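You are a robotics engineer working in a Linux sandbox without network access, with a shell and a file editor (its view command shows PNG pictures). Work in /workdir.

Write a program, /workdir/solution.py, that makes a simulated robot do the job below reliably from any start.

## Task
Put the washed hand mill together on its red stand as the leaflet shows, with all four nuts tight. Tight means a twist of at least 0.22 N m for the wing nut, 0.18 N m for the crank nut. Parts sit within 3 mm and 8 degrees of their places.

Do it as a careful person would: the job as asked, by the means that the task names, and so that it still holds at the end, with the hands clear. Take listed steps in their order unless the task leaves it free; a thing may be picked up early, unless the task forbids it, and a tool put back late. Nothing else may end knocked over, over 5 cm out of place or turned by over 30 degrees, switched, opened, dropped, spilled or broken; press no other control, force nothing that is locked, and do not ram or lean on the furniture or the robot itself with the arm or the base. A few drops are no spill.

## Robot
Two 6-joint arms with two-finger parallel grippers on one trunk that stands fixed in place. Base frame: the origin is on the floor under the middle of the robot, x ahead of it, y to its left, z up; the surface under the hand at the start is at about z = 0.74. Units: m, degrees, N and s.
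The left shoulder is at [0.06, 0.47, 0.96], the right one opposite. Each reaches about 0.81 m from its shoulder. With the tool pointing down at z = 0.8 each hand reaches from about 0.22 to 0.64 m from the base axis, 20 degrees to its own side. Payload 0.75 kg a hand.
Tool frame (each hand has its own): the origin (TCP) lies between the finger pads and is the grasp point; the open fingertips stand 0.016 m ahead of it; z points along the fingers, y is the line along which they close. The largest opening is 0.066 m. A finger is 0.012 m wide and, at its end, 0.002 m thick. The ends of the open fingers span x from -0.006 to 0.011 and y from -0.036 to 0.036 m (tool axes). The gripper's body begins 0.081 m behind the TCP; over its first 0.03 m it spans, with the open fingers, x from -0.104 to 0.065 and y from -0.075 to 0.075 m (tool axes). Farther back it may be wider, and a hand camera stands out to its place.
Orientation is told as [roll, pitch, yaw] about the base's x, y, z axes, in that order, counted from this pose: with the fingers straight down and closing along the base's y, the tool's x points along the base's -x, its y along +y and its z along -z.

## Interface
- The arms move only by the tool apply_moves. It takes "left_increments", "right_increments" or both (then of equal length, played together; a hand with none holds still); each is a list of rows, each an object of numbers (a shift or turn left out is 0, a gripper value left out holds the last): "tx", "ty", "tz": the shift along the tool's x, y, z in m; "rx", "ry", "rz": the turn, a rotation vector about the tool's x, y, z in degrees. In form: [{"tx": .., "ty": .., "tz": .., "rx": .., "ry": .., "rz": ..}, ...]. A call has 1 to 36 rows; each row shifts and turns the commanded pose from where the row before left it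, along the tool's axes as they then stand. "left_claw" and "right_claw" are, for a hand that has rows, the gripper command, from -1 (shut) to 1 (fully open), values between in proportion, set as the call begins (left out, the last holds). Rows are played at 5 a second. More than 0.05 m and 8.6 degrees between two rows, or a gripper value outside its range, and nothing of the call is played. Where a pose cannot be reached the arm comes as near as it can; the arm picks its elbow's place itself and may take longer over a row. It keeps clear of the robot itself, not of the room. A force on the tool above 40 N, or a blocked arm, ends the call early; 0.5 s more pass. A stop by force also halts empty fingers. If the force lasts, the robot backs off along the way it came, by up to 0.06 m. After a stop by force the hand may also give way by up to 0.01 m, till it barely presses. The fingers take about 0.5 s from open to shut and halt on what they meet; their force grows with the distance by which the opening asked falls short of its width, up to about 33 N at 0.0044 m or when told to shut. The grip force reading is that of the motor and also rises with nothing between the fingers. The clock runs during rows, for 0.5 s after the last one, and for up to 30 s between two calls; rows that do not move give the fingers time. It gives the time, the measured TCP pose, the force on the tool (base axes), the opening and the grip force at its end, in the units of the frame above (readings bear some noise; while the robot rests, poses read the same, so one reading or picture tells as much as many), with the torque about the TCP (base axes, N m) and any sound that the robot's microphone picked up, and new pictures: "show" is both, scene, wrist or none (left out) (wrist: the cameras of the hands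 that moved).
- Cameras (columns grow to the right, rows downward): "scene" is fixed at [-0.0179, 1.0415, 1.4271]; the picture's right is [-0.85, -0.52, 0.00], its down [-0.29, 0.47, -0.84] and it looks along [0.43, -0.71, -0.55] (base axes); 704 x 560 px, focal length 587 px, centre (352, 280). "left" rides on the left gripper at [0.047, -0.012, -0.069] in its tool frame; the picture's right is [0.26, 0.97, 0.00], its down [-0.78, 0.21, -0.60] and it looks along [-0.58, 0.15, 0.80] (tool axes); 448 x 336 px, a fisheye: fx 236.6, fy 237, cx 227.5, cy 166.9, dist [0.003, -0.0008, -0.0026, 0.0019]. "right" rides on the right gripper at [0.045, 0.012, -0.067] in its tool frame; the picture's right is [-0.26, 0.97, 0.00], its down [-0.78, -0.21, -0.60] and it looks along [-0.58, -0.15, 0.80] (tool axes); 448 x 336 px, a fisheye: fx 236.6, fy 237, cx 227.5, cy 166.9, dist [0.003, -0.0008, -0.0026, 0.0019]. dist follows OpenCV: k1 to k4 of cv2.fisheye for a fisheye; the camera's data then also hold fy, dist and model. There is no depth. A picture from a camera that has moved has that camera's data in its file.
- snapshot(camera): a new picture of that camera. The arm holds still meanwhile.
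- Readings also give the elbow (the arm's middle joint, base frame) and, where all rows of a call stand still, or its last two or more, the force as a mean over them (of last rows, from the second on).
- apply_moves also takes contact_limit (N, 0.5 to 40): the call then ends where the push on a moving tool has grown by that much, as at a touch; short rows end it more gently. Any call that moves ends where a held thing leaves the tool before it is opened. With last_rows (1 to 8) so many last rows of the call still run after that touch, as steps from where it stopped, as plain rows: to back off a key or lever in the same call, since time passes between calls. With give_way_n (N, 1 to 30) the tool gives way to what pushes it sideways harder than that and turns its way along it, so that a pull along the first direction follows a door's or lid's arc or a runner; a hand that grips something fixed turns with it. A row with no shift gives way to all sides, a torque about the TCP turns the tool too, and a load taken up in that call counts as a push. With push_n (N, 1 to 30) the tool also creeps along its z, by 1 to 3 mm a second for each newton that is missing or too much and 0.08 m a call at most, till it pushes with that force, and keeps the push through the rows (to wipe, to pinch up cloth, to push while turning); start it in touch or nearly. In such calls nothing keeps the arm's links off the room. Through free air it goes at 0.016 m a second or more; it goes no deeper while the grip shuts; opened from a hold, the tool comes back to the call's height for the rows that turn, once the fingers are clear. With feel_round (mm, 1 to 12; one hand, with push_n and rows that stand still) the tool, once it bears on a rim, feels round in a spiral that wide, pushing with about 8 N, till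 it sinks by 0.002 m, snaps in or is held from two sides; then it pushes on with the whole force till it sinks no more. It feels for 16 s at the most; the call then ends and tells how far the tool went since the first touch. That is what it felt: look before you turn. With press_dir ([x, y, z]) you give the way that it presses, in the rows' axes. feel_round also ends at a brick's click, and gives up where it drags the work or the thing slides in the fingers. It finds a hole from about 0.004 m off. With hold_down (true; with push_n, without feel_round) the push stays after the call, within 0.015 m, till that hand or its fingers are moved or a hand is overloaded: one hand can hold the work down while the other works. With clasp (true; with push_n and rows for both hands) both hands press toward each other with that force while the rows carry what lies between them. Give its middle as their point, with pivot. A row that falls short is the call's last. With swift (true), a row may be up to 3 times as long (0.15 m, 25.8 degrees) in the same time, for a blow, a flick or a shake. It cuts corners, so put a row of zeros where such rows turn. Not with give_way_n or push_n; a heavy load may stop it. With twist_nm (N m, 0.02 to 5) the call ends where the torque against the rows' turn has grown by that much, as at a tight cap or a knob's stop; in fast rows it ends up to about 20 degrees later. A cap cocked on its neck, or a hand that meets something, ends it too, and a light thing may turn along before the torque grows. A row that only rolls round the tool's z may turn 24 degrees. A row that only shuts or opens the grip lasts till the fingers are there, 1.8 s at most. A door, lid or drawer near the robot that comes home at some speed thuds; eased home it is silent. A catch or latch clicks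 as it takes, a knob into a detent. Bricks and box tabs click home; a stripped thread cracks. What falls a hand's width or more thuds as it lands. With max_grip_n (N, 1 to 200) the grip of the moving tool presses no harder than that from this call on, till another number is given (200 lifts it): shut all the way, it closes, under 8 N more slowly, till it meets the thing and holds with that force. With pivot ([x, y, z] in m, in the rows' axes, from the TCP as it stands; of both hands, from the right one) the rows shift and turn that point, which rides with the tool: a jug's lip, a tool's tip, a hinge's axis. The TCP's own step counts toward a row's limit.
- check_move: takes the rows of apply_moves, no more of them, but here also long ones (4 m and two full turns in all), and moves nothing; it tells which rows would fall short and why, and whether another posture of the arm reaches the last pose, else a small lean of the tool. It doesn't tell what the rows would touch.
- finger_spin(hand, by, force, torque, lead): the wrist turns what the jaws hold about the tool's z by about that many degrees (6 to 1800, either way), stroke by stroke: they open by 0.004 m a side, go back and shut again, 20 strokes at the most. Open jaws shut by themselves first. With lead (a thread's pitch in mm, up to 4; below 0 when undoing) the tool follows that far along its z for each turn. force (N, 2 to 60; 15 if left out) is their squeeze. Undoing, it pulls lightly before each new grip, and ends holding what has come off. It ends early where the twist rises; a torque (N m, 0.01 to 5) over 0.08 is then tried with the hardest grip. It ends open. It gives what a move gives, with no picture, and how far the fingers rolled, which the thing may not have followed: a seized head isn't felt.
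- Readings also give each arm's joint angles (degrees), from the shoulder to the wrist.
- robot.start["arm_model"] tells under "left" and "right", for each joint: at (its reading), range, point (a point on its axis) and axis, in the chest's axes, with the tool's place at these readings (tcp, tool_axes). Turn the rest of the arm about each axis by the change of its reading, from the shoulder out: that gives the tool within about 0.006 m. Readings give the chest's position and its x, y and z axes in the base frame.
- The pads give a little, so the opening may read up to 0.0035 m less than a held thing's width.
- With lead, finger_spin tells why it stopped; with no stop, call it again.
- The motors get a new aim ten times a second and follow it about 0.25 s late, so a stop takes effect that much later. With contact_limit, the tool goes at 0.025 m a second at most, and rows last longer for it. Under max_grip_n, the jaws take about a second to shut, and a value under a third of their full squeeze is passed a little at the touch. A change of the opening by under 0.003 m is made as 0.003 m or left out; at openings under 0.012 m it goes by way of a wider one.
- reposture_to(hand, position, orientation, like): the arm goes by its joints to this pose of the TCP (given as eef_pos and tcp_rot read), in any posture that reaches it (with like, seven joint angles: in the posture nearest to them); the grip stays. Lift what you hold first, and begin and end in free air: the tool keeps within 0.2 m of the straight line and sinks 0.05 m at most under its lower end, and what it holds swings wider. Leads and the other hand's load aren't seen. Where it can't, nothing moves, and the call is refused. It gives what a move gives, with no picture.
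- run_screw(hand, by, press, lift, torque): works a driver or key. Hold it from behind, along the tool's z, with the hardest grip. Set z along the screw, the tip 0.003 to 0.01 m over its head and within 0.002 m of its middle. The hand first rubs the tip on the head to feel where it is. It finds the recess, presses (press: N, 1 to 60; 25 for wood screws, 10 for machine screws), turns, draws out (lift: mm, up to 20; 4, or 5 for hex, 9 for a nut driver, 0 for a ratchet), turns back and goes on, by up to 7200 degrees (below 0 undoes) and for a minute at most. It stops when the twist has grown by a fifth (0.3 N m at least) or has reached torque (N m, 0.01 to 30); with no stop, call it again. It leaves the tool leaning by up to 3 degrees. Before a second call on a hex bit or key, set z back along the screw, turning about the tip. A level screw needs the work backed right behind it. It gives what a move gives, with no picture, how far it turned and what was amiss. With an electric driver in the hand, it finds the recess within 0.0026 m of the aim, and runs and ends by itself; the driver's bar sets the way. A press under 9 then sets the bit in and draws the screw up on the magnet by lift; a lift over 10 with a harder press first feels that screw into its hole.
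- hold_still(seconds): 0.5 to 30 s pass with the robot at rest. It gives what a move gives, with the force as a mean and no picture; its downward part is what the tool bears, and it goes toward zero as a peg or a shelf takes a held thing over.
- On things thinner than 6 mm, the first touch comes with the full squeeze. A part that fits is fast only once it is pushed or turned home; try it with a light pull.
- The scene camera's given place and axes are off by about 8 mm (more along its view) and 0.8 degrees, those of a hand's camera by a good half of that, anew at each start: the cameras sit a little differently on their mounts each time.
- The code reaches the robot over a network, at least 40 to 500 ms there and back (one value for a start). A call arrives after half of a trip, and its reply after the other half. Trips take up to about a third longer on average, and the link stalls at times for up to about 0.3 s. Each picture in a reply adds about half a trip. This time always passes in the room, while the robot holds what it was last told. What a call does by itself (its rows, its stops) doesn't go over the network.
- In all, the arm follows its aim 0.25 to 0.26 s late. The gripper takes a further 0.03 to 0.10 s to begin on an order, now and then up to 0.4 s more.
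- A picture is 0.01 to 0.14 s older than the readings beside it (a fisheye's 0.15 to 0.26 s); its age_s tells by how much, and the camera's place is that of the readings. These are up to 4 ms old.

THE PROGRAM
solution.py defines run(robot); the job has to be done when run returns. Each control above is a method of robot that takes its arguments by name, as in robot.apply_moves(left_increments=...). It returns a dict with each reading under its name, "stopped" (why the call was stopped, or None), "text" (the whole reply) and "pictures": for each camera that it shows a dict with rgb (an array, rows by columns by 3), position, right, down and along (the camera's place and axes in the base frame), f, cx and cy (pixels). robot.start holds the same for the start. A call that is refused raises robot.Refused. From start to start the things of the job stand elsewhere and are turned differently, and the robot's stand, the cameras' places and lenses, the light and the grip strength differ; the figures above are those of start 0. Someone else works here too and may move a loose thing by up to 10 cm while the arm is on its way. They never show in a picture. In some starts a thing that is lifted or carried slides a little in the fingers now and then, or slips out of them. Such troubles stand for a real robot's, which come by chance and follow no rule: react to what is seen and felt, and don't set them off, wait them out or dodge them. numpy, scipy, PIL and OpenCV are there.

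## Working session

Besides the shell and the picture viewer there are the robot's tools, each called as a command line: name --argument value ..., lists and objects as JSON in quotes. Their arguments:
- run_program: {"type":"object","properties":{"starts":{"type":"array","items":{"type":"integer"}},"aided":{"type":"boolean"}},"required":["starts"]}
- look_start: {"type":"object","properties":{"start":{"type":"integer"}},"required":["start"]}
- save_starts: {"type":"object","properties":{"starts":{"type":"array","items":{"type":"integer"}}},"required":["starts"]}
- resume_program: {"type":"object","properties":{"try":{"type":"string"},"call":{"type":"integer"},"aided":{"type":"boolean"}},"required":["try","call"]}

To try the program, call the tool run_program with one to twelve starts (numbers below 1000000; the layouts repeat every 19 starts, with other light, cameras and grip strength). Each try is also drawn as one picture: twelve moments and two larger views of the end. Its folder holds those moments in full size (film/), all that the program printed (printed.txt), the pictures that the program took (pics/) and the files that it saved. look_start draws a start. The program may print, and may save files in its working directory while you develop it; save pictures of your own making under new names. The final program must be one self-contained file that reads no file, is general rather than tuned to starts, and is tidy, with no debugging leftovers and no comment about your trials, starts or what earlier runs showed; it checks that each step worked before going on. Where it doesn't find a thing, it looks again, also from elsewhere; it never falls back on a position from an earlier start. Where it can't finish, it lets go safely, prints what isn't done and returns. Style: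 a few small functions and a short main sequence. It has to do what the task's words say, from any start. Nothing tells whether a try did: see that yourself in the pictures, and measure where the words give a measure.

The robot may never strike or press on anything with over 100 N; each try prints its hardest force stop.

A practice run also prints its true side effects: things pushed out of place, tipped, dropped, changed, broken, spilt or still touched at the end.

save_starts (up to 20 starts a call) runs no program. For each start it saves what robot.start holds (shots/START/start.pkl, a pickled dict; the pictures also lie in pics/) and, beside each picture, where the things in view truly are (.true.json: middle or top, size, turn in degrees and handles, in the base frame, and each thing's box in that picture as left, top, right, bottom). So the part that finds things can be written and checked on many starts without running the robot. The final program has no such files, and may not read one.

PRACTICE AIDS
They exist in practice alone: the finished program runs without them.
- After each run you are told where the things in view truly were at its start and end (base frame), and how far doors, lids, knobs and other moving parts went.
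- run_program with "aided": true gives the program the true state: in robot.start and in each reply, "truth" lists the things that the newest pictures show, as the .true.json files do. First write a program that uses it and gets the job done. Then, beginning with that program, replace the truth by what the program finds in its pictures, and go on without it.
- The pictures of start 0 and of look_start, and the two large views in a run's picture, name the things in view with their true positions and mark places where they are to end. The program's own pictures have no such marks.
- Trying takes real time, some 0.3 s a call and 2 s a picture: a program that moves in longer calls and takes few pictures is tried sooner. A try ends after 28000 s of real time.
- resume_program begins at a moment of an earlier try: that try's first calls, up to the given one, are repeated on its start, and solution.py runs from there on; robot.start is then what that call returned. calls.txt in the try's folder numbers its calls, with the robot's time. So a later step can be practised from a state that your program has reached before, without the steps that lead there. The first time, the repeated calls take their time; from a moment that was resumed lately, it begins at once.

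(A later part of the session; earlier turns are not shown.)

```bash
cd /workdir && cat src/j_mill.py
```

```text
# ---------------------------------------------------------------- the steps of the leaflet

ANY_TURN, SIXTHS = range(0, 360, 15), range(0, 360, 60)
CRANK_HEADING, CRANK_DROOP = -90 * DEG, 5 * DEG


class Step:
    """A part's place. Heights are those of its underside over the stand's, in millimetres: at its seat, at the
    narrow gates on its way down, clear of everything, and how far it may be left to slide down by itself.
    A nut also has the torque that it needs."""

    def __init__(self, name, seat, gates, clear, host='stand', turns=ANY_TURN, post=None, slide=0, torque=0):
        self.name, self.host, self.turns, self.post, self.slide, self.torque = name, host, turns, post, slide, torque
        self.seat, self.gates, self.clear = seat * MM, np.array(gates) * MM, clear * MM

    def axis(self, mill, height):
        """The upright frame on the part's way down at this height."""
        stand, host = mill[0].pose, named(mill, self.host).pose
        point = carry(host, (stand[2, 3] + height - host[2, 3]) * UP)
        if self.post is not None:
            point = carry(stand @ turn(self.post * DEG), (POST * MM, 0, height))
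        return shift(*point) @ turn(heading(host if self.host == 'shaft' else stand))

    def offset(self, mill, thing):
        """How far a thing is beside the axis, and over the seat."""
        miss = thing.pose[:3, 3] - self.axis(mill, self.seat)[:3, 3]
        return norm(miss[:2]), miss[2]

    def goals(self, mill):
        """The poses in which the part may be let go, and their costs."""
        seat, slides = self.axis(mill, self.seat), np.arange(0, self.slide + 1, 4 if self.slide > 6 else 2)
        poses = [shift(z=slide * MM) @ seat @ turn(angle * DEG) for angle in self.turns for slide in slides]
        return np.array(poses), np.tile(slides, len(self.turns)) / (8 if self.name in HEAVY else 15)


POSTS = (0, 120, 240)
STEPS = [
    Step('bush', 32, [50, 43], 50, slide=6),
    Step('shaft', 34, [60], 60, 'bush', range(30, 390, 60)),
    Step('sweeper', 52.5, [186, 162], 186, 'shaft', SIXTHS, slide=16),
    Step('round plate', 76, [197, 173], 197, 'shaft', SIXTHS, slide=20),
    Step('auger', 94, [197, 173], 197, 'shaft', SIXTHS, slide=8),
    Step('guard', 44, [61], 197, turns=[0], slide=20),
    *(Step('spacer', 60, [114], 114, post=post, slide=8) for post in POSTS),
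    Step('eared plate', 86, [114], 197, turns=POSTS, slide=16),
    *(Step('buffer', 93, [114], 114, post=post, slide=4) for post in POSTS),
    *(Step('wing nut', 102, [114], 114, post=post, torque=0.22) for post in POSTS),
    Step('hopper', 93, [105], 197, 'eared plate', slide=4),
    Step('crank', 173, [197, 185], 197, 'shaft', SIXTHS),
    Step('crank nut', 186.5, [198], 197, 'shaft', torque=0.18),
]


def named(things, name):
    return next(thing for thing in things if thing.name == name)


# ---------------------------------------------------------------- bringing parts within easy reach

EASY = 3.5


def ways_to_take(bench, thing, grips):
    """The ways to take a thing with these grips, or the one in which it is held already."""
    arm = bench.holder(thing)
    if arm:
        return [Plan(np.zeros(1), arm, grip, arm.hold[None], [arm.gap]) for grip in grips if grip is arm.grip]
    return pickups(bench.arms, thing, grips, bench.others(thing), bench.keep_off)


def all_grips(name):
    return GRIPS[name] + SPARE_GRIPS.get(name, [])


def direct_plan(bench, step, thing):
    ways = ways_to_take(bench, thing, GRIPS[thing.name])
    return best_plan(ways, *step.goals(bench.mill), step.clear - step.seat + 10 * MM, bench.terrain(thing))


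def tipped(shape, rest, tilt):
    """A resting pose tipped up on the table, and how high its middle then is."""
    pose = turn(tilt, 0) @ shift(*-carry(rest, shape.centre)) @ rest
    height = -carry(pose, shape.skin)[:, 2].min()
    return shift(z=TABLE + height) @ pose, height


def stances(thing):
    """Poses over the origin in which to let go of a thing, each with the pose in which it then comes to rest:
    as it lies now, or nearer to upright, which may fall as far short as its weight will make up for."""
    step = np.pi if thing.name in ('wing nut', 'crank') else 30 * DEG
    side = np.round(np.arctan2(*thing.pose[2, :2]) / step) * step
    for rest in resting_poses(thing.shape)[thing.name == 'shaft':]:
        righting = (lean(thing.pose) - lean(rest)) / DEG
        tilts = np.radians(max(righting - 128, 0) + np.array([0, 12, 24]) if righting > 45 else [0])
        rolls = np.arange(0, 359 * DEG, step) if righting > 45 and lean(thing.pose) > 150 * DEG else [side]
        for tilt, roll in itertools.product(tilts, rolls):
            (down, _), (pose, height), (_, farther) = [tipped(thing.shape, rest @ turn(roll), angle)
                                                       for angle in (0, tilt, tilt + 12 * DEG)]
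            if (righting > -20 or thing.name == 'shaft') and (farther > height or not tilt):
                yield pose, down, tilt


def stopovers(bench, step, thing, ways):
    """Goals on free parts of the table from which a part is easy to take further: poses, rests and costs."""
    room = clearance((np.maximum(height_map(bench.things), bench.keep_off) == 0) & bench.table)
    free = np.argwhere((clearance(bench.ground) > 25 * MM)[::10, ::10]) * 10
    points = np.c_[CORNER + free * CELL, np.full(len(free), TABLE + 20 * MM)]
    seat, reach = carry(bench.mill[0].pose, [(step.seat + 30 * MM) * UP]), HEAVY_REACH if thing.name in HEAVY else 1
    there = np.min([ease(way.arm, points, reach) + way.cost.min() for way in ways], 0)
    onward = np.min([ease(arm, points, reach) + np.minimum(ease(arm, seat), 9) for arm in bench.arms], 0)
    spare = room[tuple(free.T)] - thing.shape.radius
    costs = onward + 2 * np.clip(1 - spare / (60 * MM), 0, 1) ** 2
    costs += norm(points - thing.centre, axis=1) + norm(points - seat, axis=1)
    options = list(stances(thing))
    some = np.argsort(there + costs + np.maximum(8 - spare / MM, 0))[:30:1 if len(options) < 10 else 4]
    places = np.concatenate([shift(*points[k, :2]) @ turn(np.arange(0, 360, 30) * DEG) for k in some])
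    halfway = places @ shift(z=TABLE + 10 * MM) @ turn(45 * DEG, 0) @ turn(np.pi, 1)
    righting = np.min([reach_costs(arm, halfway @ turn(roll * DEG), LIFT)
                       for arm in bench.arms for roll in (90, -90)], 0)
    costs = [np.repeat(costs[some], 12) + min(tilt / (17 * DEG), 1 + tilt) ** 2
             + (1 + 1.5 * lean(rest) ** 2 + righting if lean(rest) > 30 * DEG else 0) for _, rest, tilt in options]
    goals, rests = [np.concatenate([places @ option[k] for option in options]) for k in (0, 1)]
    skin = thing.shape.skin[::len(thing.shape.skin) // 150]
    return goals, rests, np.where(room[cells(spots(rests, skin))].min(1) > 8 * MM, np.concatenate(costs), np.inf)


def ferry_plan(bench, step, thing, look_ahead=True):
    """The best move to a stopover, with the cost of the way on from there counted in, and the rest there."""
    ways, terrain = ways_to_take(bench, thing, all_grips(thing.name)), bench.terrain(thing)
    best, pose = (Plan(), None), thing.pose
    if least_cost(ways) == np.inf:
        return best
    goals, rests, costs = stopovers(bench, step, thing, ways)
    for _ in range(4):
        plan = best_plan(ways, goals, costs, LIFT, terrain)
        if plan.cost >= best[0].cost:
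            break
        thing.pose = rest = rests[norm(goals - plan.goal, axis=(1, 2)).argmin()]
        onward = min(direct_plan(bench, step, thing).cost, 20) if look_ahead and lean(rest) < 30 * DEG else 0
        thing.pose = pose
        if plan.cost + onward < best[0].cost:
            best = plan._replace(cost=plan.cost + onward), rest
        if onward < 2:
            break
        nearby = np.exp(-norm(goals[:, :3, 3] - plan.goal[:3, 3], axis=1) / 0.05)
        costs = costs + 2 * nearby * (1 + goals[:, :3, 0] @ plan.goal[:3, 0])
    return best


def ferry(bench, thing, plan, rest):
    bench.take(thing, plan)
    bench.set_down(plan.arm, plan.goal, rest)


def move_aside(bench, thing):
    """Takes a loose part to a free place on the table, and tells whether there was a way to."""
    bench.locate(thing)
    plan, rest = ferry_plan(bench, named(STEPS, thing.name), thing, look_ahead=False)
    if np.isfinite(plan.cost):
        ferry(bench, thing, plan, rest)
    return np.isfinite(plan.cost)


def make_room(bench, thing):
    """Moves aside the nearest of the loose parts that keep the fingers from a thing, and tells whether it did."""
    loose = [other for other in bench.near(thing) if other not in bench.mill and other.name not in ('block', 'shaft')]
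    ways = pickups(bench.arms, thing, all_grips(thing.name), bench.others(thing, *loose), bench.keep_off)
    loose.sort(key=lambda other: norm((other.skin - thing.centre)[:, :2], axis=1).min())
    return not bench.holder(thing) and least_cost(ways) < np.inf and any(move_aside(bench, other) for other in loose)


def make_ready(bench, step, thing):
    """Moves a part about on the table, if need be, until it can be taken to its place; returns that plan.
    A part that is still held after a trouble is taken afresh, except for the shaft, which does not stand alone."""
    bench.empty_hands(thing)
    for _ in range(5):
        bench.locate(thing)
        plan = direct_plan(bench, step, thing)
        cost = plan.cost + 50 * bool(bench.holder(thing) and thing.name != 'shaft')
        detour, rest = ferry_plan(bench, step, thing) if cost > EASY else (Plan(), None)
        if cost < detour.cost + 1:
            return plan
        if np.isfinite(detour.cost):
            ferry(bench, thing, detour, rest)
        elif not make_room(bench, thing):
            break
    raise Trouble(f'the {thing.name} cannot be taken as it lies')


def hemmed_in_later(bench, steps):
    """The parts that are much easier to take now than once the mill has grown."""
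    mill, fixed = list(bench.mill), [thing for thing in bench.things if thing.name == 'block']
    for step, after in zip(steps, steps[1:] + [None]):
        if not after or after.name != step.name:
            for thing in [thing for thing in bench.others(*bench.mill) if thing.name == step.name != 'shaft']:
                later = least_cost(pickups(bench.arms, thing, all_grips(step.name), mill + fixed, bench.keep_off))
                if later > EASY and least_cost(ways_to_take(bench, thing, all_grips(step.name))) < later - 1:
                    yield thing
        mill.append(Thing(step.name, step.goals(mill)[0][0]))


def fetch_ahead(bench, steps):
    """Brings out the parts that the growing mill would hem in."""
    for thing in hemmed_in_later(bench, steps):
        for _ in range(3):
            with bench.attempt():
                move_aside(bench, thing)
                break
        bench.empty_hands()


# ---------------------------------------------------------------- putting parts on

PECKS = [(r * np.cos(2.4 * k), r * np.sin(2.4 * k)) for k, r in enumerate(np.r_[0, 0, 0.4:3.4:22j] * MM)]
SWAYS = [shift(*offset) for offset in [(0, 0), *PECKS[-5:]]]
PLAY = {'wing nut': range(0, 180, 20), 'sweeper': (0, -7, 7), 'crank': (0, -6, 6, -12, 12, -18, 18)}


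def look_down(bench, arm, step, height, lodging):
    """Corrects from one picture the poses of the load, of the mill, and of the part that is to take the load,
    which was last known at `lodging` on the stand."""
    view, host = bench.see_load(arm), named(bench.mill, step.host)
    host.pose = bench.mill[0].pose @ lodging
    bench.see_mill([view], step.axis(bench.mill, height)[:3, 3], [arm.load])
    if step.host != 'stand':
        move, _ = fit([host], [view], host.pose, spread(0.4, 0.4, 0.01, 0.01, 0.01, 1), bench.others(host), 4)
        host.pose = move @ host.pose


def turning_range(bench, arm, step, angle):
    """The angles about its axis through which the hand can turn the load, in the order that tightens a nut."""
    angles = angle + np.arange(360, -361, -5) * DEG
    high, low = [arm.joints(step.axis(bench.mill, height) @ turn(angles) @ arm.hold)
                 for height in (step.clear + 15 * MM, step.gates[-1] - 7 * MM)]
    good = (strain(high) < 3) & (abs(high[:, 5]) < 158 * DEG)
    good &= bench.terrain(arm.load).arm_room(arm, np.nan_to_num(low), BODY) > 4 * MM
    good[len(angles) // 2] = True
    bad = np.flatnonzero(np.r_[True, ~good[1:]])
    return angles[bad[bad < len(angles) // 2].max() + 1:bad[bad > len(angles) // 2].min()]


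def enter(bench, arm, step, gate, angle):
    """Dips the load at a gate until it sinks in: each time after a fresh look, and later a little to one side and,
    if its place allows, with a twist to and fro."""
    def lower(depth, offset=(0, 0), turned=angle):
        pose = shift(*offset) @ step.axis(bench.mill, gate - depth) @ turn(turned)
        arm.glide(pose @ arm.hold, 2.5 * MM, free=depth < 0)
        return step.axis(bench.mill, gate)[2, 3] - (arm.tool() @ inv(arm.hold))[2, 3]

    enough, rim = 2.2 * MM if step.torque else 3.5 * MM, np.inf
    lodging = inv(bench.mill[0].pose) @ named(bench.mill, step.host).pose
    for count, offset in enumerate(PECKS):
        if lower(-5 * MM) < -15 * MM:
            raise Trouble(f'the {step.name} meets something over its place')
        look_down(bench, arm, step, gate, lodging)
        lower(-2.5 * MM, offset)
        depth = lower(4.5 * MM, offset)
        if depth < enough and count % 2 and len(step.turns) >= 6 and not step.torque:
            twist = min(10 + 5 * count, 25) * DEG
            for turned in [*turning_range(bench, arm, step, angle)[[0, -1]].clip(angle - twist, angle + twist), angle]:
                depth = lower(4.5 * MM, offset, turned)
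        if depth > min(enough, rim + 2.8 * MM) or depth > 1.2 * MM and lower(7 * MM) > enough:
            return
        rim = min(rim, depth) if step.torque else rim
    raise Trouble(f'the {step.name} does not go into its place')


def fence_knob(bench, step, height):
    """Sets how high the hands keep over the knob's whole circle, for the crank goes round with its nut."""
    x, y = bench.mill[0].pose[:2, 3]
    if step.name == 'crank nut':
        bench.keep_off[abs(np.hypot(X - x, Y - y) - 89.5 * MM) < 14 * MM] = height


def put_on(bench, step, thing):
    """Takes a part to its place and lets it go there; a nut gets its first turn."""
    fence_knob(bench, step, 0)
    plan = make_ready(bench, step, thing)
    arm, mill = plan.arm, bench.mill
    angle, release = heading(plan.goal) - heading(step.axis(mill, 0)), plan.goal[2, 3] - mill[0].pose[2, 3]
    bench.take(thing, plan)
    fence_knob(bench, step, 234 * MM)
    angles = turning_range(bench, arm, step, angle) if step.torque else np.array([angle])
    entry = step.axis(mill, step.clear) @ turn(angles[0]) @ arm.hold
    bench.travel(arm, bench.above(arm, entry, 12 * MM, riding_points(arm)))
    for gate in step.gates:
        enter(bench, arm, step, gate, angles[0])
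    if step.torque:
        with suppress(Trouble):
            arm.follow(arm.joints(step.axis(mill, step.clear - 7 * MM) @ turn(angles) @ arm.hold), free=False)
        angle = heading(arm.tool() @ inv(arm.hold)) - heading(step.axis(mill, 0))
        bench.let_go(arm, step.axis(mill, step.clear - 4.5 * MM) @ turn(angle), 25 * MM)
    else:
        with suppress(Trouble):
            arm.glide(step.axis(mill, release) @ turn(angle) @ arm.hold, free=False)
        if (arm.tool() @ inv(arm.hold) - step.axis(mill, release))[2, 3] > 8 * MM:
            raise Trouble(f'the {step.name} sticks on its way down')
        bench.let_go(arm, step.axis(mill, step.seat) @ turn(angle), max(step.clear - release, 20 * MM) + 10 * MM)


def height_over_seat(bench, step, thing):
    """Looks how far a part is from being down in its place; infinite where it is not on its way there."""
    if bench.holder(thing) or step.offset(bench.mill, thing)[0] > 5 * MM:
        return np.inf
    seat = step.axis(bench.mill, step.seat)
    thing.pose = seat @ turn(heading(thing.pose) - heading(seat)) @ turn(CRANK_DROOP * (thing.name == 'crank'), 1)
    views, others = bench.close_up(thing.name, thing.centre), bench.near(thing)
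    thing.pose = bench.see_mill(views, thing.centre, [thing], 1) @ thing.pose
    tilt = 2 if thing.name == 'crank' else 0.3
    turns, leeway = turn(np.radians(PLAY.get(thing.name, [0]))), spread(1, 1, 1, tilt, tilt, 2)
    stuck, rises = Thing(thing.name, thing.pose), np.arange(4 * MM, step.clear - step.seat + 4 * MM, 4 * MM)
    support = best_fit(thing, views, others, np.concatenate([sway @ turns for sway in SWAYS]), leeway, 0.55)
    if support < 0.55:
        higher = best_fit(stuck, views, others, np.concatenate([shift(z=rise) @ turns for rise in rises]), leeway)
        if higher > support + 0.05:
            thing.pose, support = stuck.pose, higher
    if thing.name in ('shaft', 'guard'):
        best_turn(thing, views, others, range(0, PERIODS[thing.name], 6), spread(0.3, 0.3, 0.1, 0.1, 0.1, 4))
    askew = thing.name == 'guard' and abs(wrap(heading(thing.pose) - heading(seat))) > 6 * DEG
    return step.offset(bench.mill, thing)[1] if support > 0.35 and not askew else np.inf


# ---------------------------------------------------------------- nuts

PITCH, SPIN_GAP, FORK_GAP, STROKE = 1.3 * MM, 48 * MM, 21 * MM, 162 * DEG
WRENCH_GRIPS = {'wing nut': Grip(13, 16.8, 6.5), 'crank nut': Grip(12.5, 31.4)}


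def wrench_pose(nut, slope):
    """The tool's pose on a nut, with the fingers along an axis of the given slope."""
    grip = WRENCH_GRIPS[nut.name]
    return (shift(*(nut.pose @ grip.point)[:3, 3]) @ slope @ turn(heading(nut.pose)) @ turn(np.pi, 1)
            @ shift(z=-grip.pinch[2, 3]))


def wrench_posture(bench, step, nut):
    """The arm, and the least slope, with which the hand can roll all round a nut on its stud."""
    terrain = Terrain([thing for thing in bench.others(nut) if thing.name != 'buffer'], bench.keep_off)
    slopes = [(turn(side) @ turn(tilt, 1) @ turn(-side), tilt) for tilt in np.arange(0, 27) * DEG
              for side in np.arange(0, 360 if tilt else 1, 8) * DEG]
    best, seated = (np.inf,), Thing(nut.name, step.axis(bench.mill, step.seat))
    for arm, (slope, tilt) in itertools.product(bench.arms, slopes):
        tool = wrench_pose(seated, slope)
        cost = strain(arm.joints(shift(z=14 * MM) @ tool) * (1 - ROLL)) + tilt / (6 * DEG)
        if cost < best[0]:
            sweep = arm.joints(tool) * (1 - ROLL) + np.arange(-165, 166, 10)[:, None] * DEG * ROLL
            room = terrain.arm_room(arm, sweep, np.vstack([BODY, both(FINGER_ROOT, SPIN_GAP)])).min()
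            best = min(best, (cost + 6 * max(1 - room / (6 * MM), 0) + 100 * (room < 1 * MM), arm, slope), key=cheapest)
    if best[0] > 100:
        raise Trouble(f'there is no room to turn the {nut.name}')
    return best[1:]


def wrench_joints(arm, nut, slope, start):
    """The posture on a nut with the last joint at `start`, or for a wing nut at the next angle that suits its wings."""
    q = arm.joints(wrench_pose(nut, slope))
    q[5] = start + ((q[5] - start) % np.pi if nut.name == 'wing nut' else 0)
    return q


def approach_nut(bench, arm, nut, slope, start):
    pose = arm.tool(wrench_joints(arm, nut, slope, start))
    bench.travel(arm, bench.above(arm, pose, 25 * MM, hand_points(SPIN_GAP)), SPIN_GAP)
    arm.glide(shift(z=3 * MM) @ pose)


def meet_nut(bench, arm, step, nut, slope, start):
    """Rolls the open hand back, looks how far the nut has come, and closes in on it."""
    q, winged = wrench_joints(arm, nut, slope, start), nut.name == 'wing nut'
    arm.open(SPIN_GAP)
    arm.roll(q[5] - arm.q[5], rest=3, show='wrist')
    views, others = [View(arm)], bench.near(nut)
    nut.pose = bench.see_mill(views, nut.centre, [nut]) @ nut.pose
    if winged:
        nut.pose = shift(*step.axis(bench.mill, step.seat)[:2, 3], nut.pose[2, 3]) @ turn(heading(nut.pose))
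        best_turn(nut, views, others, range(0, 180, 15), spread(0.003, 0.003, 1, 0.01, 0.01, 8))
    else:
        best_fit(nut, views, others, SWAYS, spread(0.7, 0.7, 1.5, 0.01, 0.01, 0.01), 0.48)
    near = (1.8 if winged else 1.2) * MM
    arm.settle(arm.tool(wrench_joints(arm, nut, slope, max(q[5] - np.pi / 2 * winged, -STROKE))), near, near)
    if winged:
        arm.slacken()
        arm.open(FORK_GAP)
    elif not arm.shut(WRENCH_GRIPS[nut.name]):
        raise Trouble(f'the fingers have missed the {nut.name}')


def screwed(nut, angle):
    return nut.pose @ shift(z=-PITCH * angle / (2 * np.pi)) @ turn(-angle)


def feel_tight(arm, end, torque):
    """Rolls on in small steps, up to an angle of the last joint, and tells whether the nut resists enough."""
    twists, tight = [0.0] * 3, False
    try:
        while not tight and arm.q[5] < end - 3 * DEG and len(twists) < 30:
            arm.roll(min(end - arm.q[5], np.clip(torque + 0.25 - twists[-1], 0.15, 0.4) * 28 * DEG))
            twists.append(arm.twist())
            tight = twists[-1] > torque + 0.18 or min(twists[-3:]) > torque + 0.06
        arm.roll(arm.q[5] - arm.order[5])
    except Trouble:
        return tight or not arm.reply['stopped']
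    return tight


def tighten_wing_nut(bench, arm, step, nut, slope):
    """Turns the wings with the fingers as a loose fork, slowly near the seat, until they resist."""
    for _ in range(25):
        meet_nut(bench, arm, step, nut, slope, -STROKE)
        start, pace = arm.q[5], 7 if step.offset(bench.mill, nut)[1] < 2.5 * MM else 16
        with suppress(Trouble):
            arm.roll(STROKE - start, pace=pace * DEG, twist_nm=0.15)
        tight = arm.reply['stopped'] and feel_tight(arm, STROKE, step.torque)
        nut.pose = screwed(nut, max(arm.q[5] - start - 35 * DEG, 0))
        with suppress(Trouble):
            arm.roll(-25 * DEG, claw=claw(SPIN_GAP))
        if tight:
            return True
    return False


def tighten_crank_nut(bench, arm, step, nut, slope):
    """Runs the nut down in long strokes, and tightens it in careful ones. The shaft would turn along, so the hand
    brakes it by leaning it against its bush: gently in the long strokes, firmly in the careful ones, which are so
    short that the push stays on the flat of a finger. The push adds to the twist that is read, so more is asked."""
    inward, limit, count = -unit((nut.centre - arm.shoulder[:3, 3]) * (1, 1, 0)), np.inf, 0
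    for _ in range(30):
        careful = min(step.offset(bench.mill, nut)[1], limit) < 1.2 * MM
        meet_nut(bench, arm, step, nut, slope, -125 * DEG if careful else -STROKE)
        start, height = arm.q[5], min(step.offset(bench.mill, nut)[1], limit)
        if careful:
            count += 1
            with arm.pressing(min(9.5 + 0.8 * count, 15) * inward - 2 * UP):
                if feel_tight(arm, start + 70 * DEG, step.torque + (0.07 if count < 9 else 0.02)):
                    return True
        else:
            angle, limit = np.clip((height - 0.8 * MM) / PITCH * 2 * np.pi, 20 * DEG, STROKE - start), 0
            with suppress(Trouble), arm.pressing(4.5 * inward - 3 * UP):
                arm.roll(angle, pace=14 * DEG, twist_nm=0.2)
                limit = height - 0.5 * PITCH * angle / (2 * np.pi)
        nut.pose = screwed(nut, arm.q[5] - start)
    return False


def tighten(bench, step, nut):
    """Screws a nut down, and tells whether it has become tight."""
    arm, slope = wrench_posture(bench, step, nut)
    approach_nut(bench, arm, nut, slope, -STROKE)
    tight = (tighten_wing_nut if nut.name == 'wing nut' else tighten_crank_nut)(bench, arm, step, nut, slope)
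    arm.open(SPIN_GAP)
    bench.withdraw(arm, 30 * MM)
    return tight


def turn_shaft(bench, step, nut, angle):
    """Turns the shaft by its tight nut; backward only so gently that the nut stays tight."""
    arm, slope = wrench_posture(bench, step, nut)
    approach_nut(bench, arm, nut, slope, -angle / 2)
    meet_nut(bench, arm, step, nut, slope, -angle / 2)
    centring = shift(*(bench.mill[0].pose - nut.pose)[:2, 3])
    arm.glide(centring @ arm.tool(), free=False)
    nut.pose = centring @ nut.pose
    with suppress(Trouble):
        arm.roll(angle, pace=14 * DEG, twist_nm=0.3 if angle > 0 else 0.12)
    arm.open(SPIN_GAP)
    bench.withdraw(arm, 30 * MM)


def point_crank(bench, step):
    """Turns the shaft: first to settle it in the middle, then until the crank points as shown."""
    crank, nut, angle = named(bench.mill, 'crank'), named(bench.mill, 'crank nut'), 300 * DEG
    bench.mill.remove(nut)
    for _ in range(9):
        with bench.attempt():
            turn_shaft(bench, step, nut, angle)
            crank.pose = step.axis(bench.mill, crank.pose[2, 3] - bench.mill[0].pose[2, 3])
            best_turn(crank, bench.peek(nut.centre, 0.06, 2), bench.near(crank), range(0, 360, 4))
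            angle = wrap(heading(crank.pose) - heading(bench.mill[0].pose) - CRANK_HEADING - 140 * DEG) + 140 * DEG
            if abs(angle) < 4 * DEG:
                return
    raise Trouble('the crank does not point as the leaflet shows')


# ---------------------------------------------------------------- the job

def install(bench, step):
    """Gets one part into its place, starting over where something goes wrong."""
    thing, tight = bench.loose(step.name), not step.torque
    for _ in range(9):
        with bench.attempt():
            height = height_over_seat(bench, step, thing)
            if tight and height < 3.5 * MM:
                return bench.mill.append(thing)
            if step.torque and height < step.clear - step.seat:
                tight = tighten(bench, step, thing)
            else:
                put_on(bench, step, thing)
    raise Trouble(f'the {step.name} could not be put in its place')


def confirm(bench, step):
    """Looks again at a part that is already on the mill, and puts it back if it has come off."""
    alike = [thing for thing in bench.mill if thing.name == step.name]
    bench.mill.remove(min(alike, key=lambda thing: step.offset(bench.mill, thing)))
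    install(bench, step)


def run(robot):
    bench, steps = Bench(robot), list(STEPS)
    try:
        bench.park()
        bench.explore()
        while steps:
            if steps[0].name in ('bush', 'sweeper'):
                fetch_ahead(bench, steps)
            if steps[0].name == 'wing nut':
                confirm(bench, named([step for step in STEPS if step.post == steps[0].post], 'buffer'))
            install(bench, steps[0])
            steps.pop(0)
        point_crank(bench, STEPS[-1])
        print('The mill is put together and its four nuts are tight.')
    except Exception as trouble:
        print(f'Stopped, as {trouble}. Not in place:', ', '.join(step.name for step in steps) or 'nothing')
    with suppress(Trouble, robot.Refused):
        bench.recover()
        bench.empty_hands()
    with suppress(Trouble, robot.Refused):
        bench.park()
```

```bash
cd /workdir && tail -12 runs/043_start315/calls.txt | cut -c1-160; ls runs/043_start315 runs/043_start315/pics | tail -22; cat runs/043_start319/printed.txt; ls runs/043_start319/pics | tail -12; tail -3 runs/043_start319/calls.txt | cut -c1-160; cat tmp/t4.py; ls -la --time-style=full-iso runs/043_start3*/printed.txt runs/043_start3*/calls.txt | awk '{print $7,$9}' | head -30
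```

```text
576 1435.8 s apply_moves
577 1440.5 s apply_moves
578 1442.0 s apply_moves
579 1443.4 s apply_moves
580 1445.6 s apply_moves
581 1450.7 s apply_moves
582 1452.2 s apply_moves
583 1453.7 s apply_moves
584 1454.6 s apply_moves
585 1456.0 s apply_moves
586 1457.4 s apply_moves
587 1461.3 s apply_moves
618_left.json
618_left.png
621_left.json
621_left.png
622_left.json
622_left.png
625_left.json
625_left.png
626_left.json
626_left.png
630_left.json
630_left.png
631_left.json
631_left.png
634_left.json
634_left.png
635_left.json
635_left.png
638_left.json
638_left.png
639_left.json
639_left.png
Starting over, as the wing nut cannot be made out.
Starting over, as the wing nut cannot be made out.
Starting over, as the wing nut cannot be made out.
The mill is put together and its four nuts are tight.
994_right.json
994_right.png
995_right.json
995_right.png
996_right.json
996_right.png
997_right.json
997_right.png
998_right.json
998_right.png
999_right.json
999_right.png
1372 3953.6 s apply_moves
1373 3955.0 s apply_moves
1374 3959.2 s apply_moves
exec(open('/workdir/dev/rec.py').read()); load_src(globals())
st=[s for s in (pickle.load(open(f,'rb')) for f in glob.glob('/workdir/runs/037_start245/ck_*.pkl')) if s['tag']=='hopper'][0]
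b=Bench(Fake(pickle.load(open('/workdir/shots/0/start.pkl','rb')))); b.things=[Thing(*t) for t in st['things']]; b.mill=[b.things[i] for i in st['mill']]; b.keep_off=st['keep_off']; b.ground=st['ground']; b.table=st['table']
for a,d in zip(b.arms,st['arms']): a.__dict__.update(d)
h=b.loose('hopper'); step=named(STEPS,'hopper'); R=resting_poses(h.shape); print([round(lean(r)/DEG) for r in R])
for xy in ((0.49,0.38),(0.55,0.52)):
  for yaw in range(0,360,45):
    t0=time.time(); h.pose=shift(*xy)@turn(yaw*DEG)@R[1]; p=direct_plan(b,step,h); f,rest=ferry_plan(b,step,h) if p.cost>EASY else (Plan(),None)
    def d(p):
        if not np.isfinite(p.cost): return 'none'
        T=h.pose@p.hold; return 'cost %.1f slant %.0f askew %.0f tilt %.0f z %.0f'%(p.cost,slant(T)/DEG,np.arcsin(abs(T[2,1]))/DEG,slant(p.goal@p.hold)/DEG,T[2,3]/MM)
    print(xy,'mouth %.0f'%(np.arctan2(h.pose[1,2],h.pose[0,2])/DEG),d(p),'| ferry',d(f),rest is not None and round(lean(rest)/DEG),'%.0fs'%(time.time()-t0))
00:00:00.000000000 runs/043_start312/calls.txt
08:35:06.308832051 runs/043_start312/printed.txt
00:00:00.000000000 runs/043_start313/calls.txt
08:38:48.520840173 runs/043_start313/printed.txt
00:00:00.000000000 runs/043_start314/calls.txt
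08:34:50.656831479 runs/043_start314/printed.txt
00:00:00.000000000 runs/043_start315/calls.txt
08:16:10.112790524 runs/043_start315/printed.txt
00:00:00.000000000 runs/043_start316/calls.txt
08:35:59.340833990 runs/043_start316/printed.txt
00:00:00.000000000 runs/043_start317/calls.txt
08:42:55.892849214 runs/043_start317/printed.txt
00:00:00.000000000 runs/043_start318/calls.txt
08:38:00.036838401 runs/043_start318/printed.txt
00:00:00.000000000 runs/043_start319/calls.txt
08:52:36.084870420 runs/043_start319/printed.txt
00:00:00.000000000 runs/043_start320/calls.txt
08:34:14.992830176 runs/043_start320/printed.txt
00:00:00.000000000 runs/043_start321/calls.txt
08:33:36.880828783 runs/043_start321/printed.txt
00:00:00.000000000 runs/043_start322/calls.txt
08:13:27.308784574 runs/043_start322/printed.txt
00:00:00.000000000 runs/043_start330/calls.txt
08:36:26.756834992 runs/043_start330/printed.txt
```

```bash
cd /workdir && ls src && cat src/h_*.py | head -330
```

```text
a_geometry.py
b_arm.py
c_view.py
d_shape.py
e_models.py
f_fit.py
g_find.py
h_plan.py
i_bench.py
j_mill.py


# ---------------------------------------------------------------- planning

TRUNK = np.maximum(0.125 * (X < 0.187), ((X < 0.17) & (abs(Y) < 0.2))
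                   * (0.23 + np.sqrt(np.maximum(0.17 ** 2 - X ** 2 - Y ** 2, 0)))).astype(np.float32)
BODY = Shape(box(-20, 20, 75, -100, -81), slab([(38, -74), (55, -61), (68, -79), (51, -96), (20, -96), (20, -84)], 24),
             box(-12, 12, 74, -100, -66), box(-104, -20, 24, -145, -95), box(-40, 38, 40, -200, -85), step=11 * MM).skin
FINGER_TIP = SHAPES['finger'].skin[SHAPES['finger'].skin[:, 2] > -8 * MM]
FINGER_ROOT = SHAPES['finger'].skin[SHAPES['finger'].skin[:, 2] <= -8 * MM][::5]
FOREARM_SKIN = Shape(box(-24, 24, 34, -90, 24), box(-34, 34, 34, -240, -90), step=14 * MM).skin
Plan = namedtuple('Plan', 'cost arm grip hold gap goal', defaults=[np.inf] + 5 * [None])


def both(points, gap):
    """Points of one finger, on both fingers at this opening."""
    points = points + (0, gap / 2, 0)
    return np.vstack([points, points * (1, -1, 1)])


def hand_points(*gaps):
    return np.vstack([BODY[::2], *(both(np.vstack([FINGER_ROOT[::3], FINGER_TIP[::10]]), gap) for gap in gaps)])


def spots(poses, points):
    """Where the points lie at each of many poses."""
    poses = poses.astype(np.float32)
    return points.astype(np.float32) @ poses[:, :3, :3].swapaxes(1, 2) + poses[:, None, :3, 3]


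class Terrain:
    """The heights of what stands on the table, widened by several margins."""
    MARGINS = {0: 0.0, 1: 1.5 * MM, 2: 3.5 * MM, 4: 6.5 * MM, 7: 12 * MM, 11: 20 * MM}

    def __init__(self, things, keep_off):
        heights = np.max([height_map(things), keep_off, TRUNK], 0)
        heights = np.where(heights > 0, heights + TABLE, 0).astype(np.float32)
        self.layers = [(cv2.dilate(heights, disc(radius)), margin) for radius, margin in self.MARGINS.items()]

    def room(self, points):
        """For each set of points, its distance from the things, up to 25 mm."""
        over, room = np.ravel_multi_index(cells(points), CELLS), np.full(len(points), 25 * MM)
        for layer, margin in self.layers:
            room = np.minimum(room, np.maximum((points[..., 2] - layer.take(over)).min(1), margin))
        return room

    def arm_room(self, arm, q, points):
        """The same for the forearm and for points that ride with the tool, with the table counted in."""
        rooms = []
        for some in np.array_split(q, len(q) // 200 + 1):
            tools = arm.tool(some)
            forearms = tools @ shift(z=-HAND) @ turn(-some[:, 5]) @ turn(-some[:, 4], 1)
            places = np.hstack([spots(tools, points), spots(forearms, FOREARM_SKIN)])
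            rooms.append(np.minimum(self.room(places), places[..., 2].min(1) - TABLE))
        return np.concatenate(rooms)


def strain(q):
    """How awkward postures are: near a joint's limit, or stretched; infinite where they cannot be taken."""
    margin = np.minimum(q - LIMITS[0], LIMITS[1] - q) / DEG
    cost = (np.clip(1 - margin / (10, 10, 30, 25, 20, 25), 0, 1) ** 2).sum(-1) * 2 + (q[..., 5] / np.pi) ** 2 * 0.2
    return np.where(margin.min(-1) > 0.8, cost, np.inf)


def slant(tools):
    """The angle between the fingers and straight down."""
    return np.arccos(np.clip(-tools[..., 2, 2], -1, 1))


def risk(arm, start, end, terrain, points):
    """The cost of a move, for the points that ride with the tool: very high where they would strike something, high
    where they come near it, and higher for a load that would fall far, onto other things or hardly within reach."""
    ends = spots(arm.tool(np.linspace(start, end, 5)), points[::20])
    way = np.linspace(start, end, int(norm(np.diff(ends, axis=0), axis=2).max() * 4 / (12 * MM)) + 2)
    room, places = terrain.arm_room(arm, way, points), arm.tool(way)[:, :3, 3]
    fall = ends[..., 2].min(1).mean() - TABLE + 0.1 * np.mean(terrain.layers[-1][0][cells(places)] > 0)
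    fall *= 1 + np.mean(norm((places - arm.shoulder[:3, 3])[:, :2], axis=1) > 0.6)
    cost = norm(places[-1] - places[0]) * (1 + 60 * fall * bool(arm.load)) + (np.clip(1 - room / 0.02, 0, 1) ** 2).sum()
    return cost, room < 3 * MM


def ways_up(arm, q, terrain, points):
    """Postures over this one, drawn back where they would be out of reach, with the costs of getting there."""
    tool, ways = arm.tool(q), [(0.0, q)]
    back = -unit((tool[:3, 3] - arm.shoulder[:3, 3]) * (1, 1, 0))
    for rise in np.arange(0.04, min(0.34, 1.15 - tool[2, 3]), 0.04):
        above = arm.joints(np.array([shift(*(rise * UP + b * back)) @ tool for b in np.arange(0, rise + 0.01, 0.02)]))
        for way in above[arm.reachable(above)][:1]:
            cost, tight = risk(arm, q, way, terrain, points)
            ways.append((cost + 100 * tight[tight.argmin():].sum(), way))
    return ways


def waypoints(arm, goal, terrain, points):
    """For each stage of the way to a goal: free postures at several heights, on the way and beside it."""
    way = (arm.tool(goal) - arm.tool())[:3, 3]
    aside = unit(np.cross(UP, way))
    for q in np.linspace(arm.q, goal, int(norm(way[:2]) / 0.07) + 2)[1:-1]:
        lowest = carry(arm.tool(q), points)[:, 2].min() - TABLE
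        stage = arm.joints(np.array([shift(*(side * MM * aside + (height * MM - lowest) * UP)) @ arm.tool(q)
                                     for side in range(-105, 106, 35) for height in (22, 45, 75, 110, 150, 215)]))
        stage = stage[np.isfinite(strain(stage)) & (abs(stage[:, 5] - q[5]) < 1)]
        stage = stage[terrain.arm_room(arm, stage, points) > 10 * MM] if len(stage) else stage
        if len(stage):
            yield [(0.0, q) for q in stage]


def route(arm, goal, terrain, points):
    """Postures that lead to a goal clear of everything. A load is carried low, and round what stands in the way."""
    paths = [(cost, [arm.q, q]) for cost, q in ways_up(arm, arm.q, terrain, points)]
    for stage in [*(waypoints(arm, goal, terrain, points) if arm.load else []), ways_up(arm, goal, terrain, points)]:
        longer, heads = [], arm.tool(np.array([path[-1] for _, path in paths]))[:, :3, 3]
        for extra, q in stage:
            best, bounds = (np.inf, []), norm(heads - arm.tool(q)[:3, 3], axis=1) + [cost for cost, _ in paths]
            for k in itertools.takewhile(lambda k: bounds[k] < best[0], np.argsort(bounds)):
                cost, tight = risk(arm, paths[k][1][-1], q, terrain, points)
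                best = min(best, (paths[k][0] + cost + 100 * tight.sum(), paths[k][1] + [q]), key=cheapest)
            longer.append((best[0] + extra, best[1]))
        paths = longer
    cost, path = min(paths, key=cheapest)
    if cost > 100:
        raise Blocked('there is no free way for the arm')
    return [q for last, q in zip(path, [*path[1:], goal]) if abs(q - last).max() > 1e-6]


class Grip:
    """A way to pinch a part, in millimetres and degrees in its own frame: at which height, how wide it is there, how
    far the fingertips reach past that point and from which sides. A wall is pinched at a `radius` and has a `slope`;
    a blade is pinched so far `along`; a knob stands `aside`. `middle` is the point across the fingers that meets the
    part. `tilts` bounds the hand's tilt against the part's axis; below zero the camera comes round to see the part's
    lower end. A grip in which the part may swing has a `cost`."""

    def __init__(self, z, width, past=5, sides=range(0, 360, 5), radius=0, slope=0, along=0, aside=0, middle=2.5,
                 squeeze=200, tilts=(-176, 176), cost=0):
        self.width, self.sides = width * MM, np.radians(sides)
        self.squeeze, self.tilts, self.cost = squeeze, tilts, cost
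        self.origin, self.point = shift(aside * MM), shift(along * MM, radius * MM, z * MM) @ turn(-slope * DEG, 0)
        self.pinch = shift(middle * MM, 0, TIP - past * MM)
        self.release = np.clip(self.width + 6 * MM, 14 * MM, OPENING)
        self.rolls = (0, np.pi) if radius or slope or along else (0,)

    def tools(self, limit, fine):
        """The tool's poses in the part's frame, tilted up to a limit. A tilted fingertip is drawn back a little."""
        tilts = np.arange(max(self.tilts[0], -limit), min(self.tilts[1], limit) + 1, 2 if fine else 8) * DEG
        back = np.reshape([shift(z=-min(2.5 * abs(np.sin(2 * tilt)), 1.5) * MM) for tilt in tilts], (-1, 4, 4))
        sides = turn(self.sides if fine or len(self.sides) < 13 else self.sides[::3])[:, None]
        return np.concatenate([self.origin @ sides @ self.point @ turn(np.pi + tilts, 1) @ turn(roll)
                               @ inv(self.pinch) @ back for roll in self.rolls]).reshape(-1, 4, 4)


def either_way(side, leeway):
    return [side + half + angle for half in (0, 180) for angle in np.linspace(-leeway, leeway, 5)]


FLATS, CORNERS = range(0, 360, 60), range(30, 390, 60)
GRIPS = {
    'bush': [Grip(24.5, 34)],
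    'shaft': [Grip(122, 16, 8, FLATS, tilts=(-24, 16)), Grip(88, 16, 7, FLATS, tilts=(-56, -32)),
              Grip(88, 17, 7, CORNERS, tilts=(-56, -32))],
    'sweeper': [Grip(18, 32, 5, CORNERS)],
    'round plate': [Grip(13.5, 31.2)],
    'auger': [Grip(31, 34, 8, tilts=(-56, -16))],
    'guard': [Grip(36, 4, 4.5, [*range(-20, 50, 5), *range(135, 205, 5)], 56),
              Grip(36, 4, 4.5, range(205, 340, 5), 56, cost=1.2)],
    'spacer': [Grip(18, 18, 8)],
    'eared plate': [Grip(13.5, 58)],
    'buffer': [Grip(5.5, 22, 4, squeeze=8)],
    'wing nut': [Grip(6.5, 17.5, 4.5, (0, 180), middle=0.7)],
    'hopper': [Grip(62, 3, 7, radius=51.3, slope=21.6)],
    'crank': [Grip(10.2, 26, 4, either_way(90, 15), tilts=(-32, 32))],
    'crank nut': [Grip(12.5, 31.4, middle=0.7)],
}
# These serve only to move a part about on the table.
SPARE_GRIPS = {
    'bush': [Grip(10, 23.4), Grip(14, 28, 3, [0], slope=90)],
    'shaft': [Grip(80, 16.5, 6, range(0, 360, 30), tilts=(-144, -32))],
    'sweeper': [Grip(21, 32, 2.5), *(Grip(6, 4, 6, (30, 150, 270), along=at, tilts=(104, 256)) for at in (28, 42))],
    'round plate': [Grip(3.5, 39, 4, FLATS, 28.5, tilts=(104, 256))],
    'eared plate': [Grip(3.5, 26, 4, (90, 210, 330), 37, tilts=(104, 256))],
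    'auger': [Grip(31, 34, 8), Grip(20, 34, 6), Grip(20, 40, 0, [0], slope=90)],
    'spacer': [Grip(21, 18, 3), Grip(13, 26, 2, [0], slope=90)],
    'buffer': [Grip(4.5, 9, 2, [0], slope=90, squeeze=8)],
    'wing nut': [Grip(18, 38.6, 5, (90, 270)), Grip(6, 12, 4, [0], slope=90)],
    'crank': [Grip(37, 25, 6, either_way(90, 35), aside=89.5),
              Grip(10.2, 26, 4, either_way(90, 40), tilts=(-56, 56), cost=2),
              Grip(7.5, 26, 5, either_way(0, 30), cost=3), Grip(37, 25, 6, aside=89.5, cost=4)],
    'crank nut': [Grip(14.5, 31.4, 3), Grip(9, 18, 3, [0], slope=90)],
}
LIFT, MOST_SLANT = 40 * MM, 70 * DEG


def reach_costs(arm, tools, rise):
    """How awkward it is to come straight down to these poses from so far above."""
    cost = np.maximum(strain(arm.joints(tools)), 0.8 * strain(arm.joints(shift(z=rise) @ tools)))
    return np.where(slant(tools) < MOST_SLANT, cost + (slant(tools) / (35 * DEG)) ** 2, np.inf)


def ease(arm, points, reach=np.inf):
    """How awkward it is for an arm to pinch something at these points, which it bears only within a reach."""
    tools = np.array([turn(arm.bearing(points.T)) @ turn(np.pi - tilt, 1) for tilt in np.arange(0, 57, 7) * DEG])
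    tools[..., :3, 3] = points
    return reach_costs(arm, tools, LIFT).min(0) + 9 * (norm((points - arm.shoulder[:3, 3])[:, :2], axis=1) > reach)


def crowding(arm, tools, gap, terrain, tip_terrain):
    """How tight it is for the hand at these poses; infinite where it would strike something."""
    tips = spots(tools, both(FINGER_TIP, gap))
    tip_room = np.where(tips[..., 2].min(1) > TABLE - 0.5 * MM, tip_terrain.room(tips), 0)
    room = terrain.arm_room(arm, arm.joints(tools), np.vstack([BODY, both(FINGER_ROOT, gap)]))
    cost = np.clip(1 - tip_room / (6 * MM), 0, 1) ** 2 + 1.5 * np.clip(1 - room / (12 * MM), 0, 1) ** 2
    return np.where((tip_room > 0.5 * MM) & (room > 1.2 * MM), cost + 4 * (room < 2.5 * MM), np.inf)


def entered_sideways(thing):
    """Whether the fingers cannot come straight down on a thing: so it is with a hopper on its side."""
    return thing.name == 'hopper' and lean(thing.pose) > 30 * DEG


def before_rim(thing, tools):
    """The poses from which the fingers slide along a thing's wall to these ones, if they have to."""
    axis, closing, tools = thing.pose[:3, 2], tools[..., :3, 1], tools.copy()
    if entered_sideways(thing):
        tools[..., :3, 3] += 24 * MM * unit(axis - (closing @ axis)[..., None] * closing)
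    return tools


def pickups(arms, thing, grips, others, keep_off):
    """The ways to take a thing: for each arm and grip a plan of arrays, without a goal."""
    terrains = Terrain([*others, thing], keep_off), Terrain(others, keep_off)
    for fine in (False, True):
        ways = []
        for arm, (rank, grip) in itertools.product(arms, enumerate(grips)):
            holds = grip.tools(360 if lean(thing.pose) > 30 * DEG else 56, fine)
            askew = np.arcsin(np.clip(abs((thing.pose @ holds)[:, 2, 1]), 0, 1)) * (thing.name != 'hopper')
            costs = reach_costs(arm, thing.pose @ holds, LIFT) + np.where(askew < 30 * DEG, 3 * askew ** 2, np.inf)
            if entered_sideways(thing):
                costs = np.maximum(costs, reach_costs(arm, before_rim(thing, thing.pose @ holds), LIFT))
            holds, costs = holds[np.isfinite(costs)], costs[np.isfinite(costs)] + 0.3 * rank + grip.cost
            if len(holds):
                gaps = np.minimum(grip.width + np.array([18, 12, 7]) * MM, OPENING)
                tight = np.array([crowding(arm, thing.pose @ holds, gap, *terrains) + 0.3 * k
                                  for k, gap in enumerate(gaps)])
                if entered_sideways(thing):
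                    tight += crowding(arm, before_rim(thing, thing.pose @ holds), gaps[0], *terrains)
                ways.append(Plan(costs + tight.min(0), arm, grip, holds, gaps[tight.argmin(0)]))
        if least_cost(ways) < 2.5:
            break
    return ways


def least_cost(ways):
    return min((way.cost.min() for way in ways), default=np.inf)


def best_plan(ways, goals, goal_costs, rise, terrain):
    """The cheapest pair of a way to take a thing and a goal to let it go at."""
    best = Plan()
    for costs, arm, grip, holds, gaps, _ in ways:
        some = np.flatnonzero(np.isfinite(costs))
        some = some[::len(some) * len(goals) // 4000000 + 1]
        slants = np.arccos(np.clip(-holds[some, :3, 2] @ goals[:, 2, :3].T, -1, 1))
        pairs = np.argwhere((slants < MOST_SLANT) & np.isfinite(goal_costs))
        rough = costs[some[pairs[:, 0]]] + goal_costs[pairs[:, 1]] + (slants[tuple(pairs.T)] / (35 * DEG)) ** 2
        pairs = pairs[np.argsort(rough)[:min((rough < best.cost).sum(), 200000)]]
        pairs[:, 0] = some[pairs[:, 0]]
        bounds = np.concatenate([reach_costs(arm, goals[goal] @ holds[hold], rise) + costs[hold] + goal_costs[goal]
                                 for hold, goal in np.array_split(pairs.T, 20, 1)])
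        order = np.argsort(bounds)[:np.isfinite(bounds).sum()]
        for batch in np.array_split(order, len(order) // 150 + 1)[:100]:
            if not len(batch) or bounds[batch[0]] > best.cost:
                break
            hold, goal = pairs[batch].T
            total = bounds[batch] + crowding(arm, goals[goal] @ holds[hold], grip.release, terrain, terrain)
            k = total.argmin()
            best = min(best, Plan(total[k], arm, grip, holds[hold[k]], gaps[hold[k]], goals[goal[k]]), key=cheapest)
    return best
```

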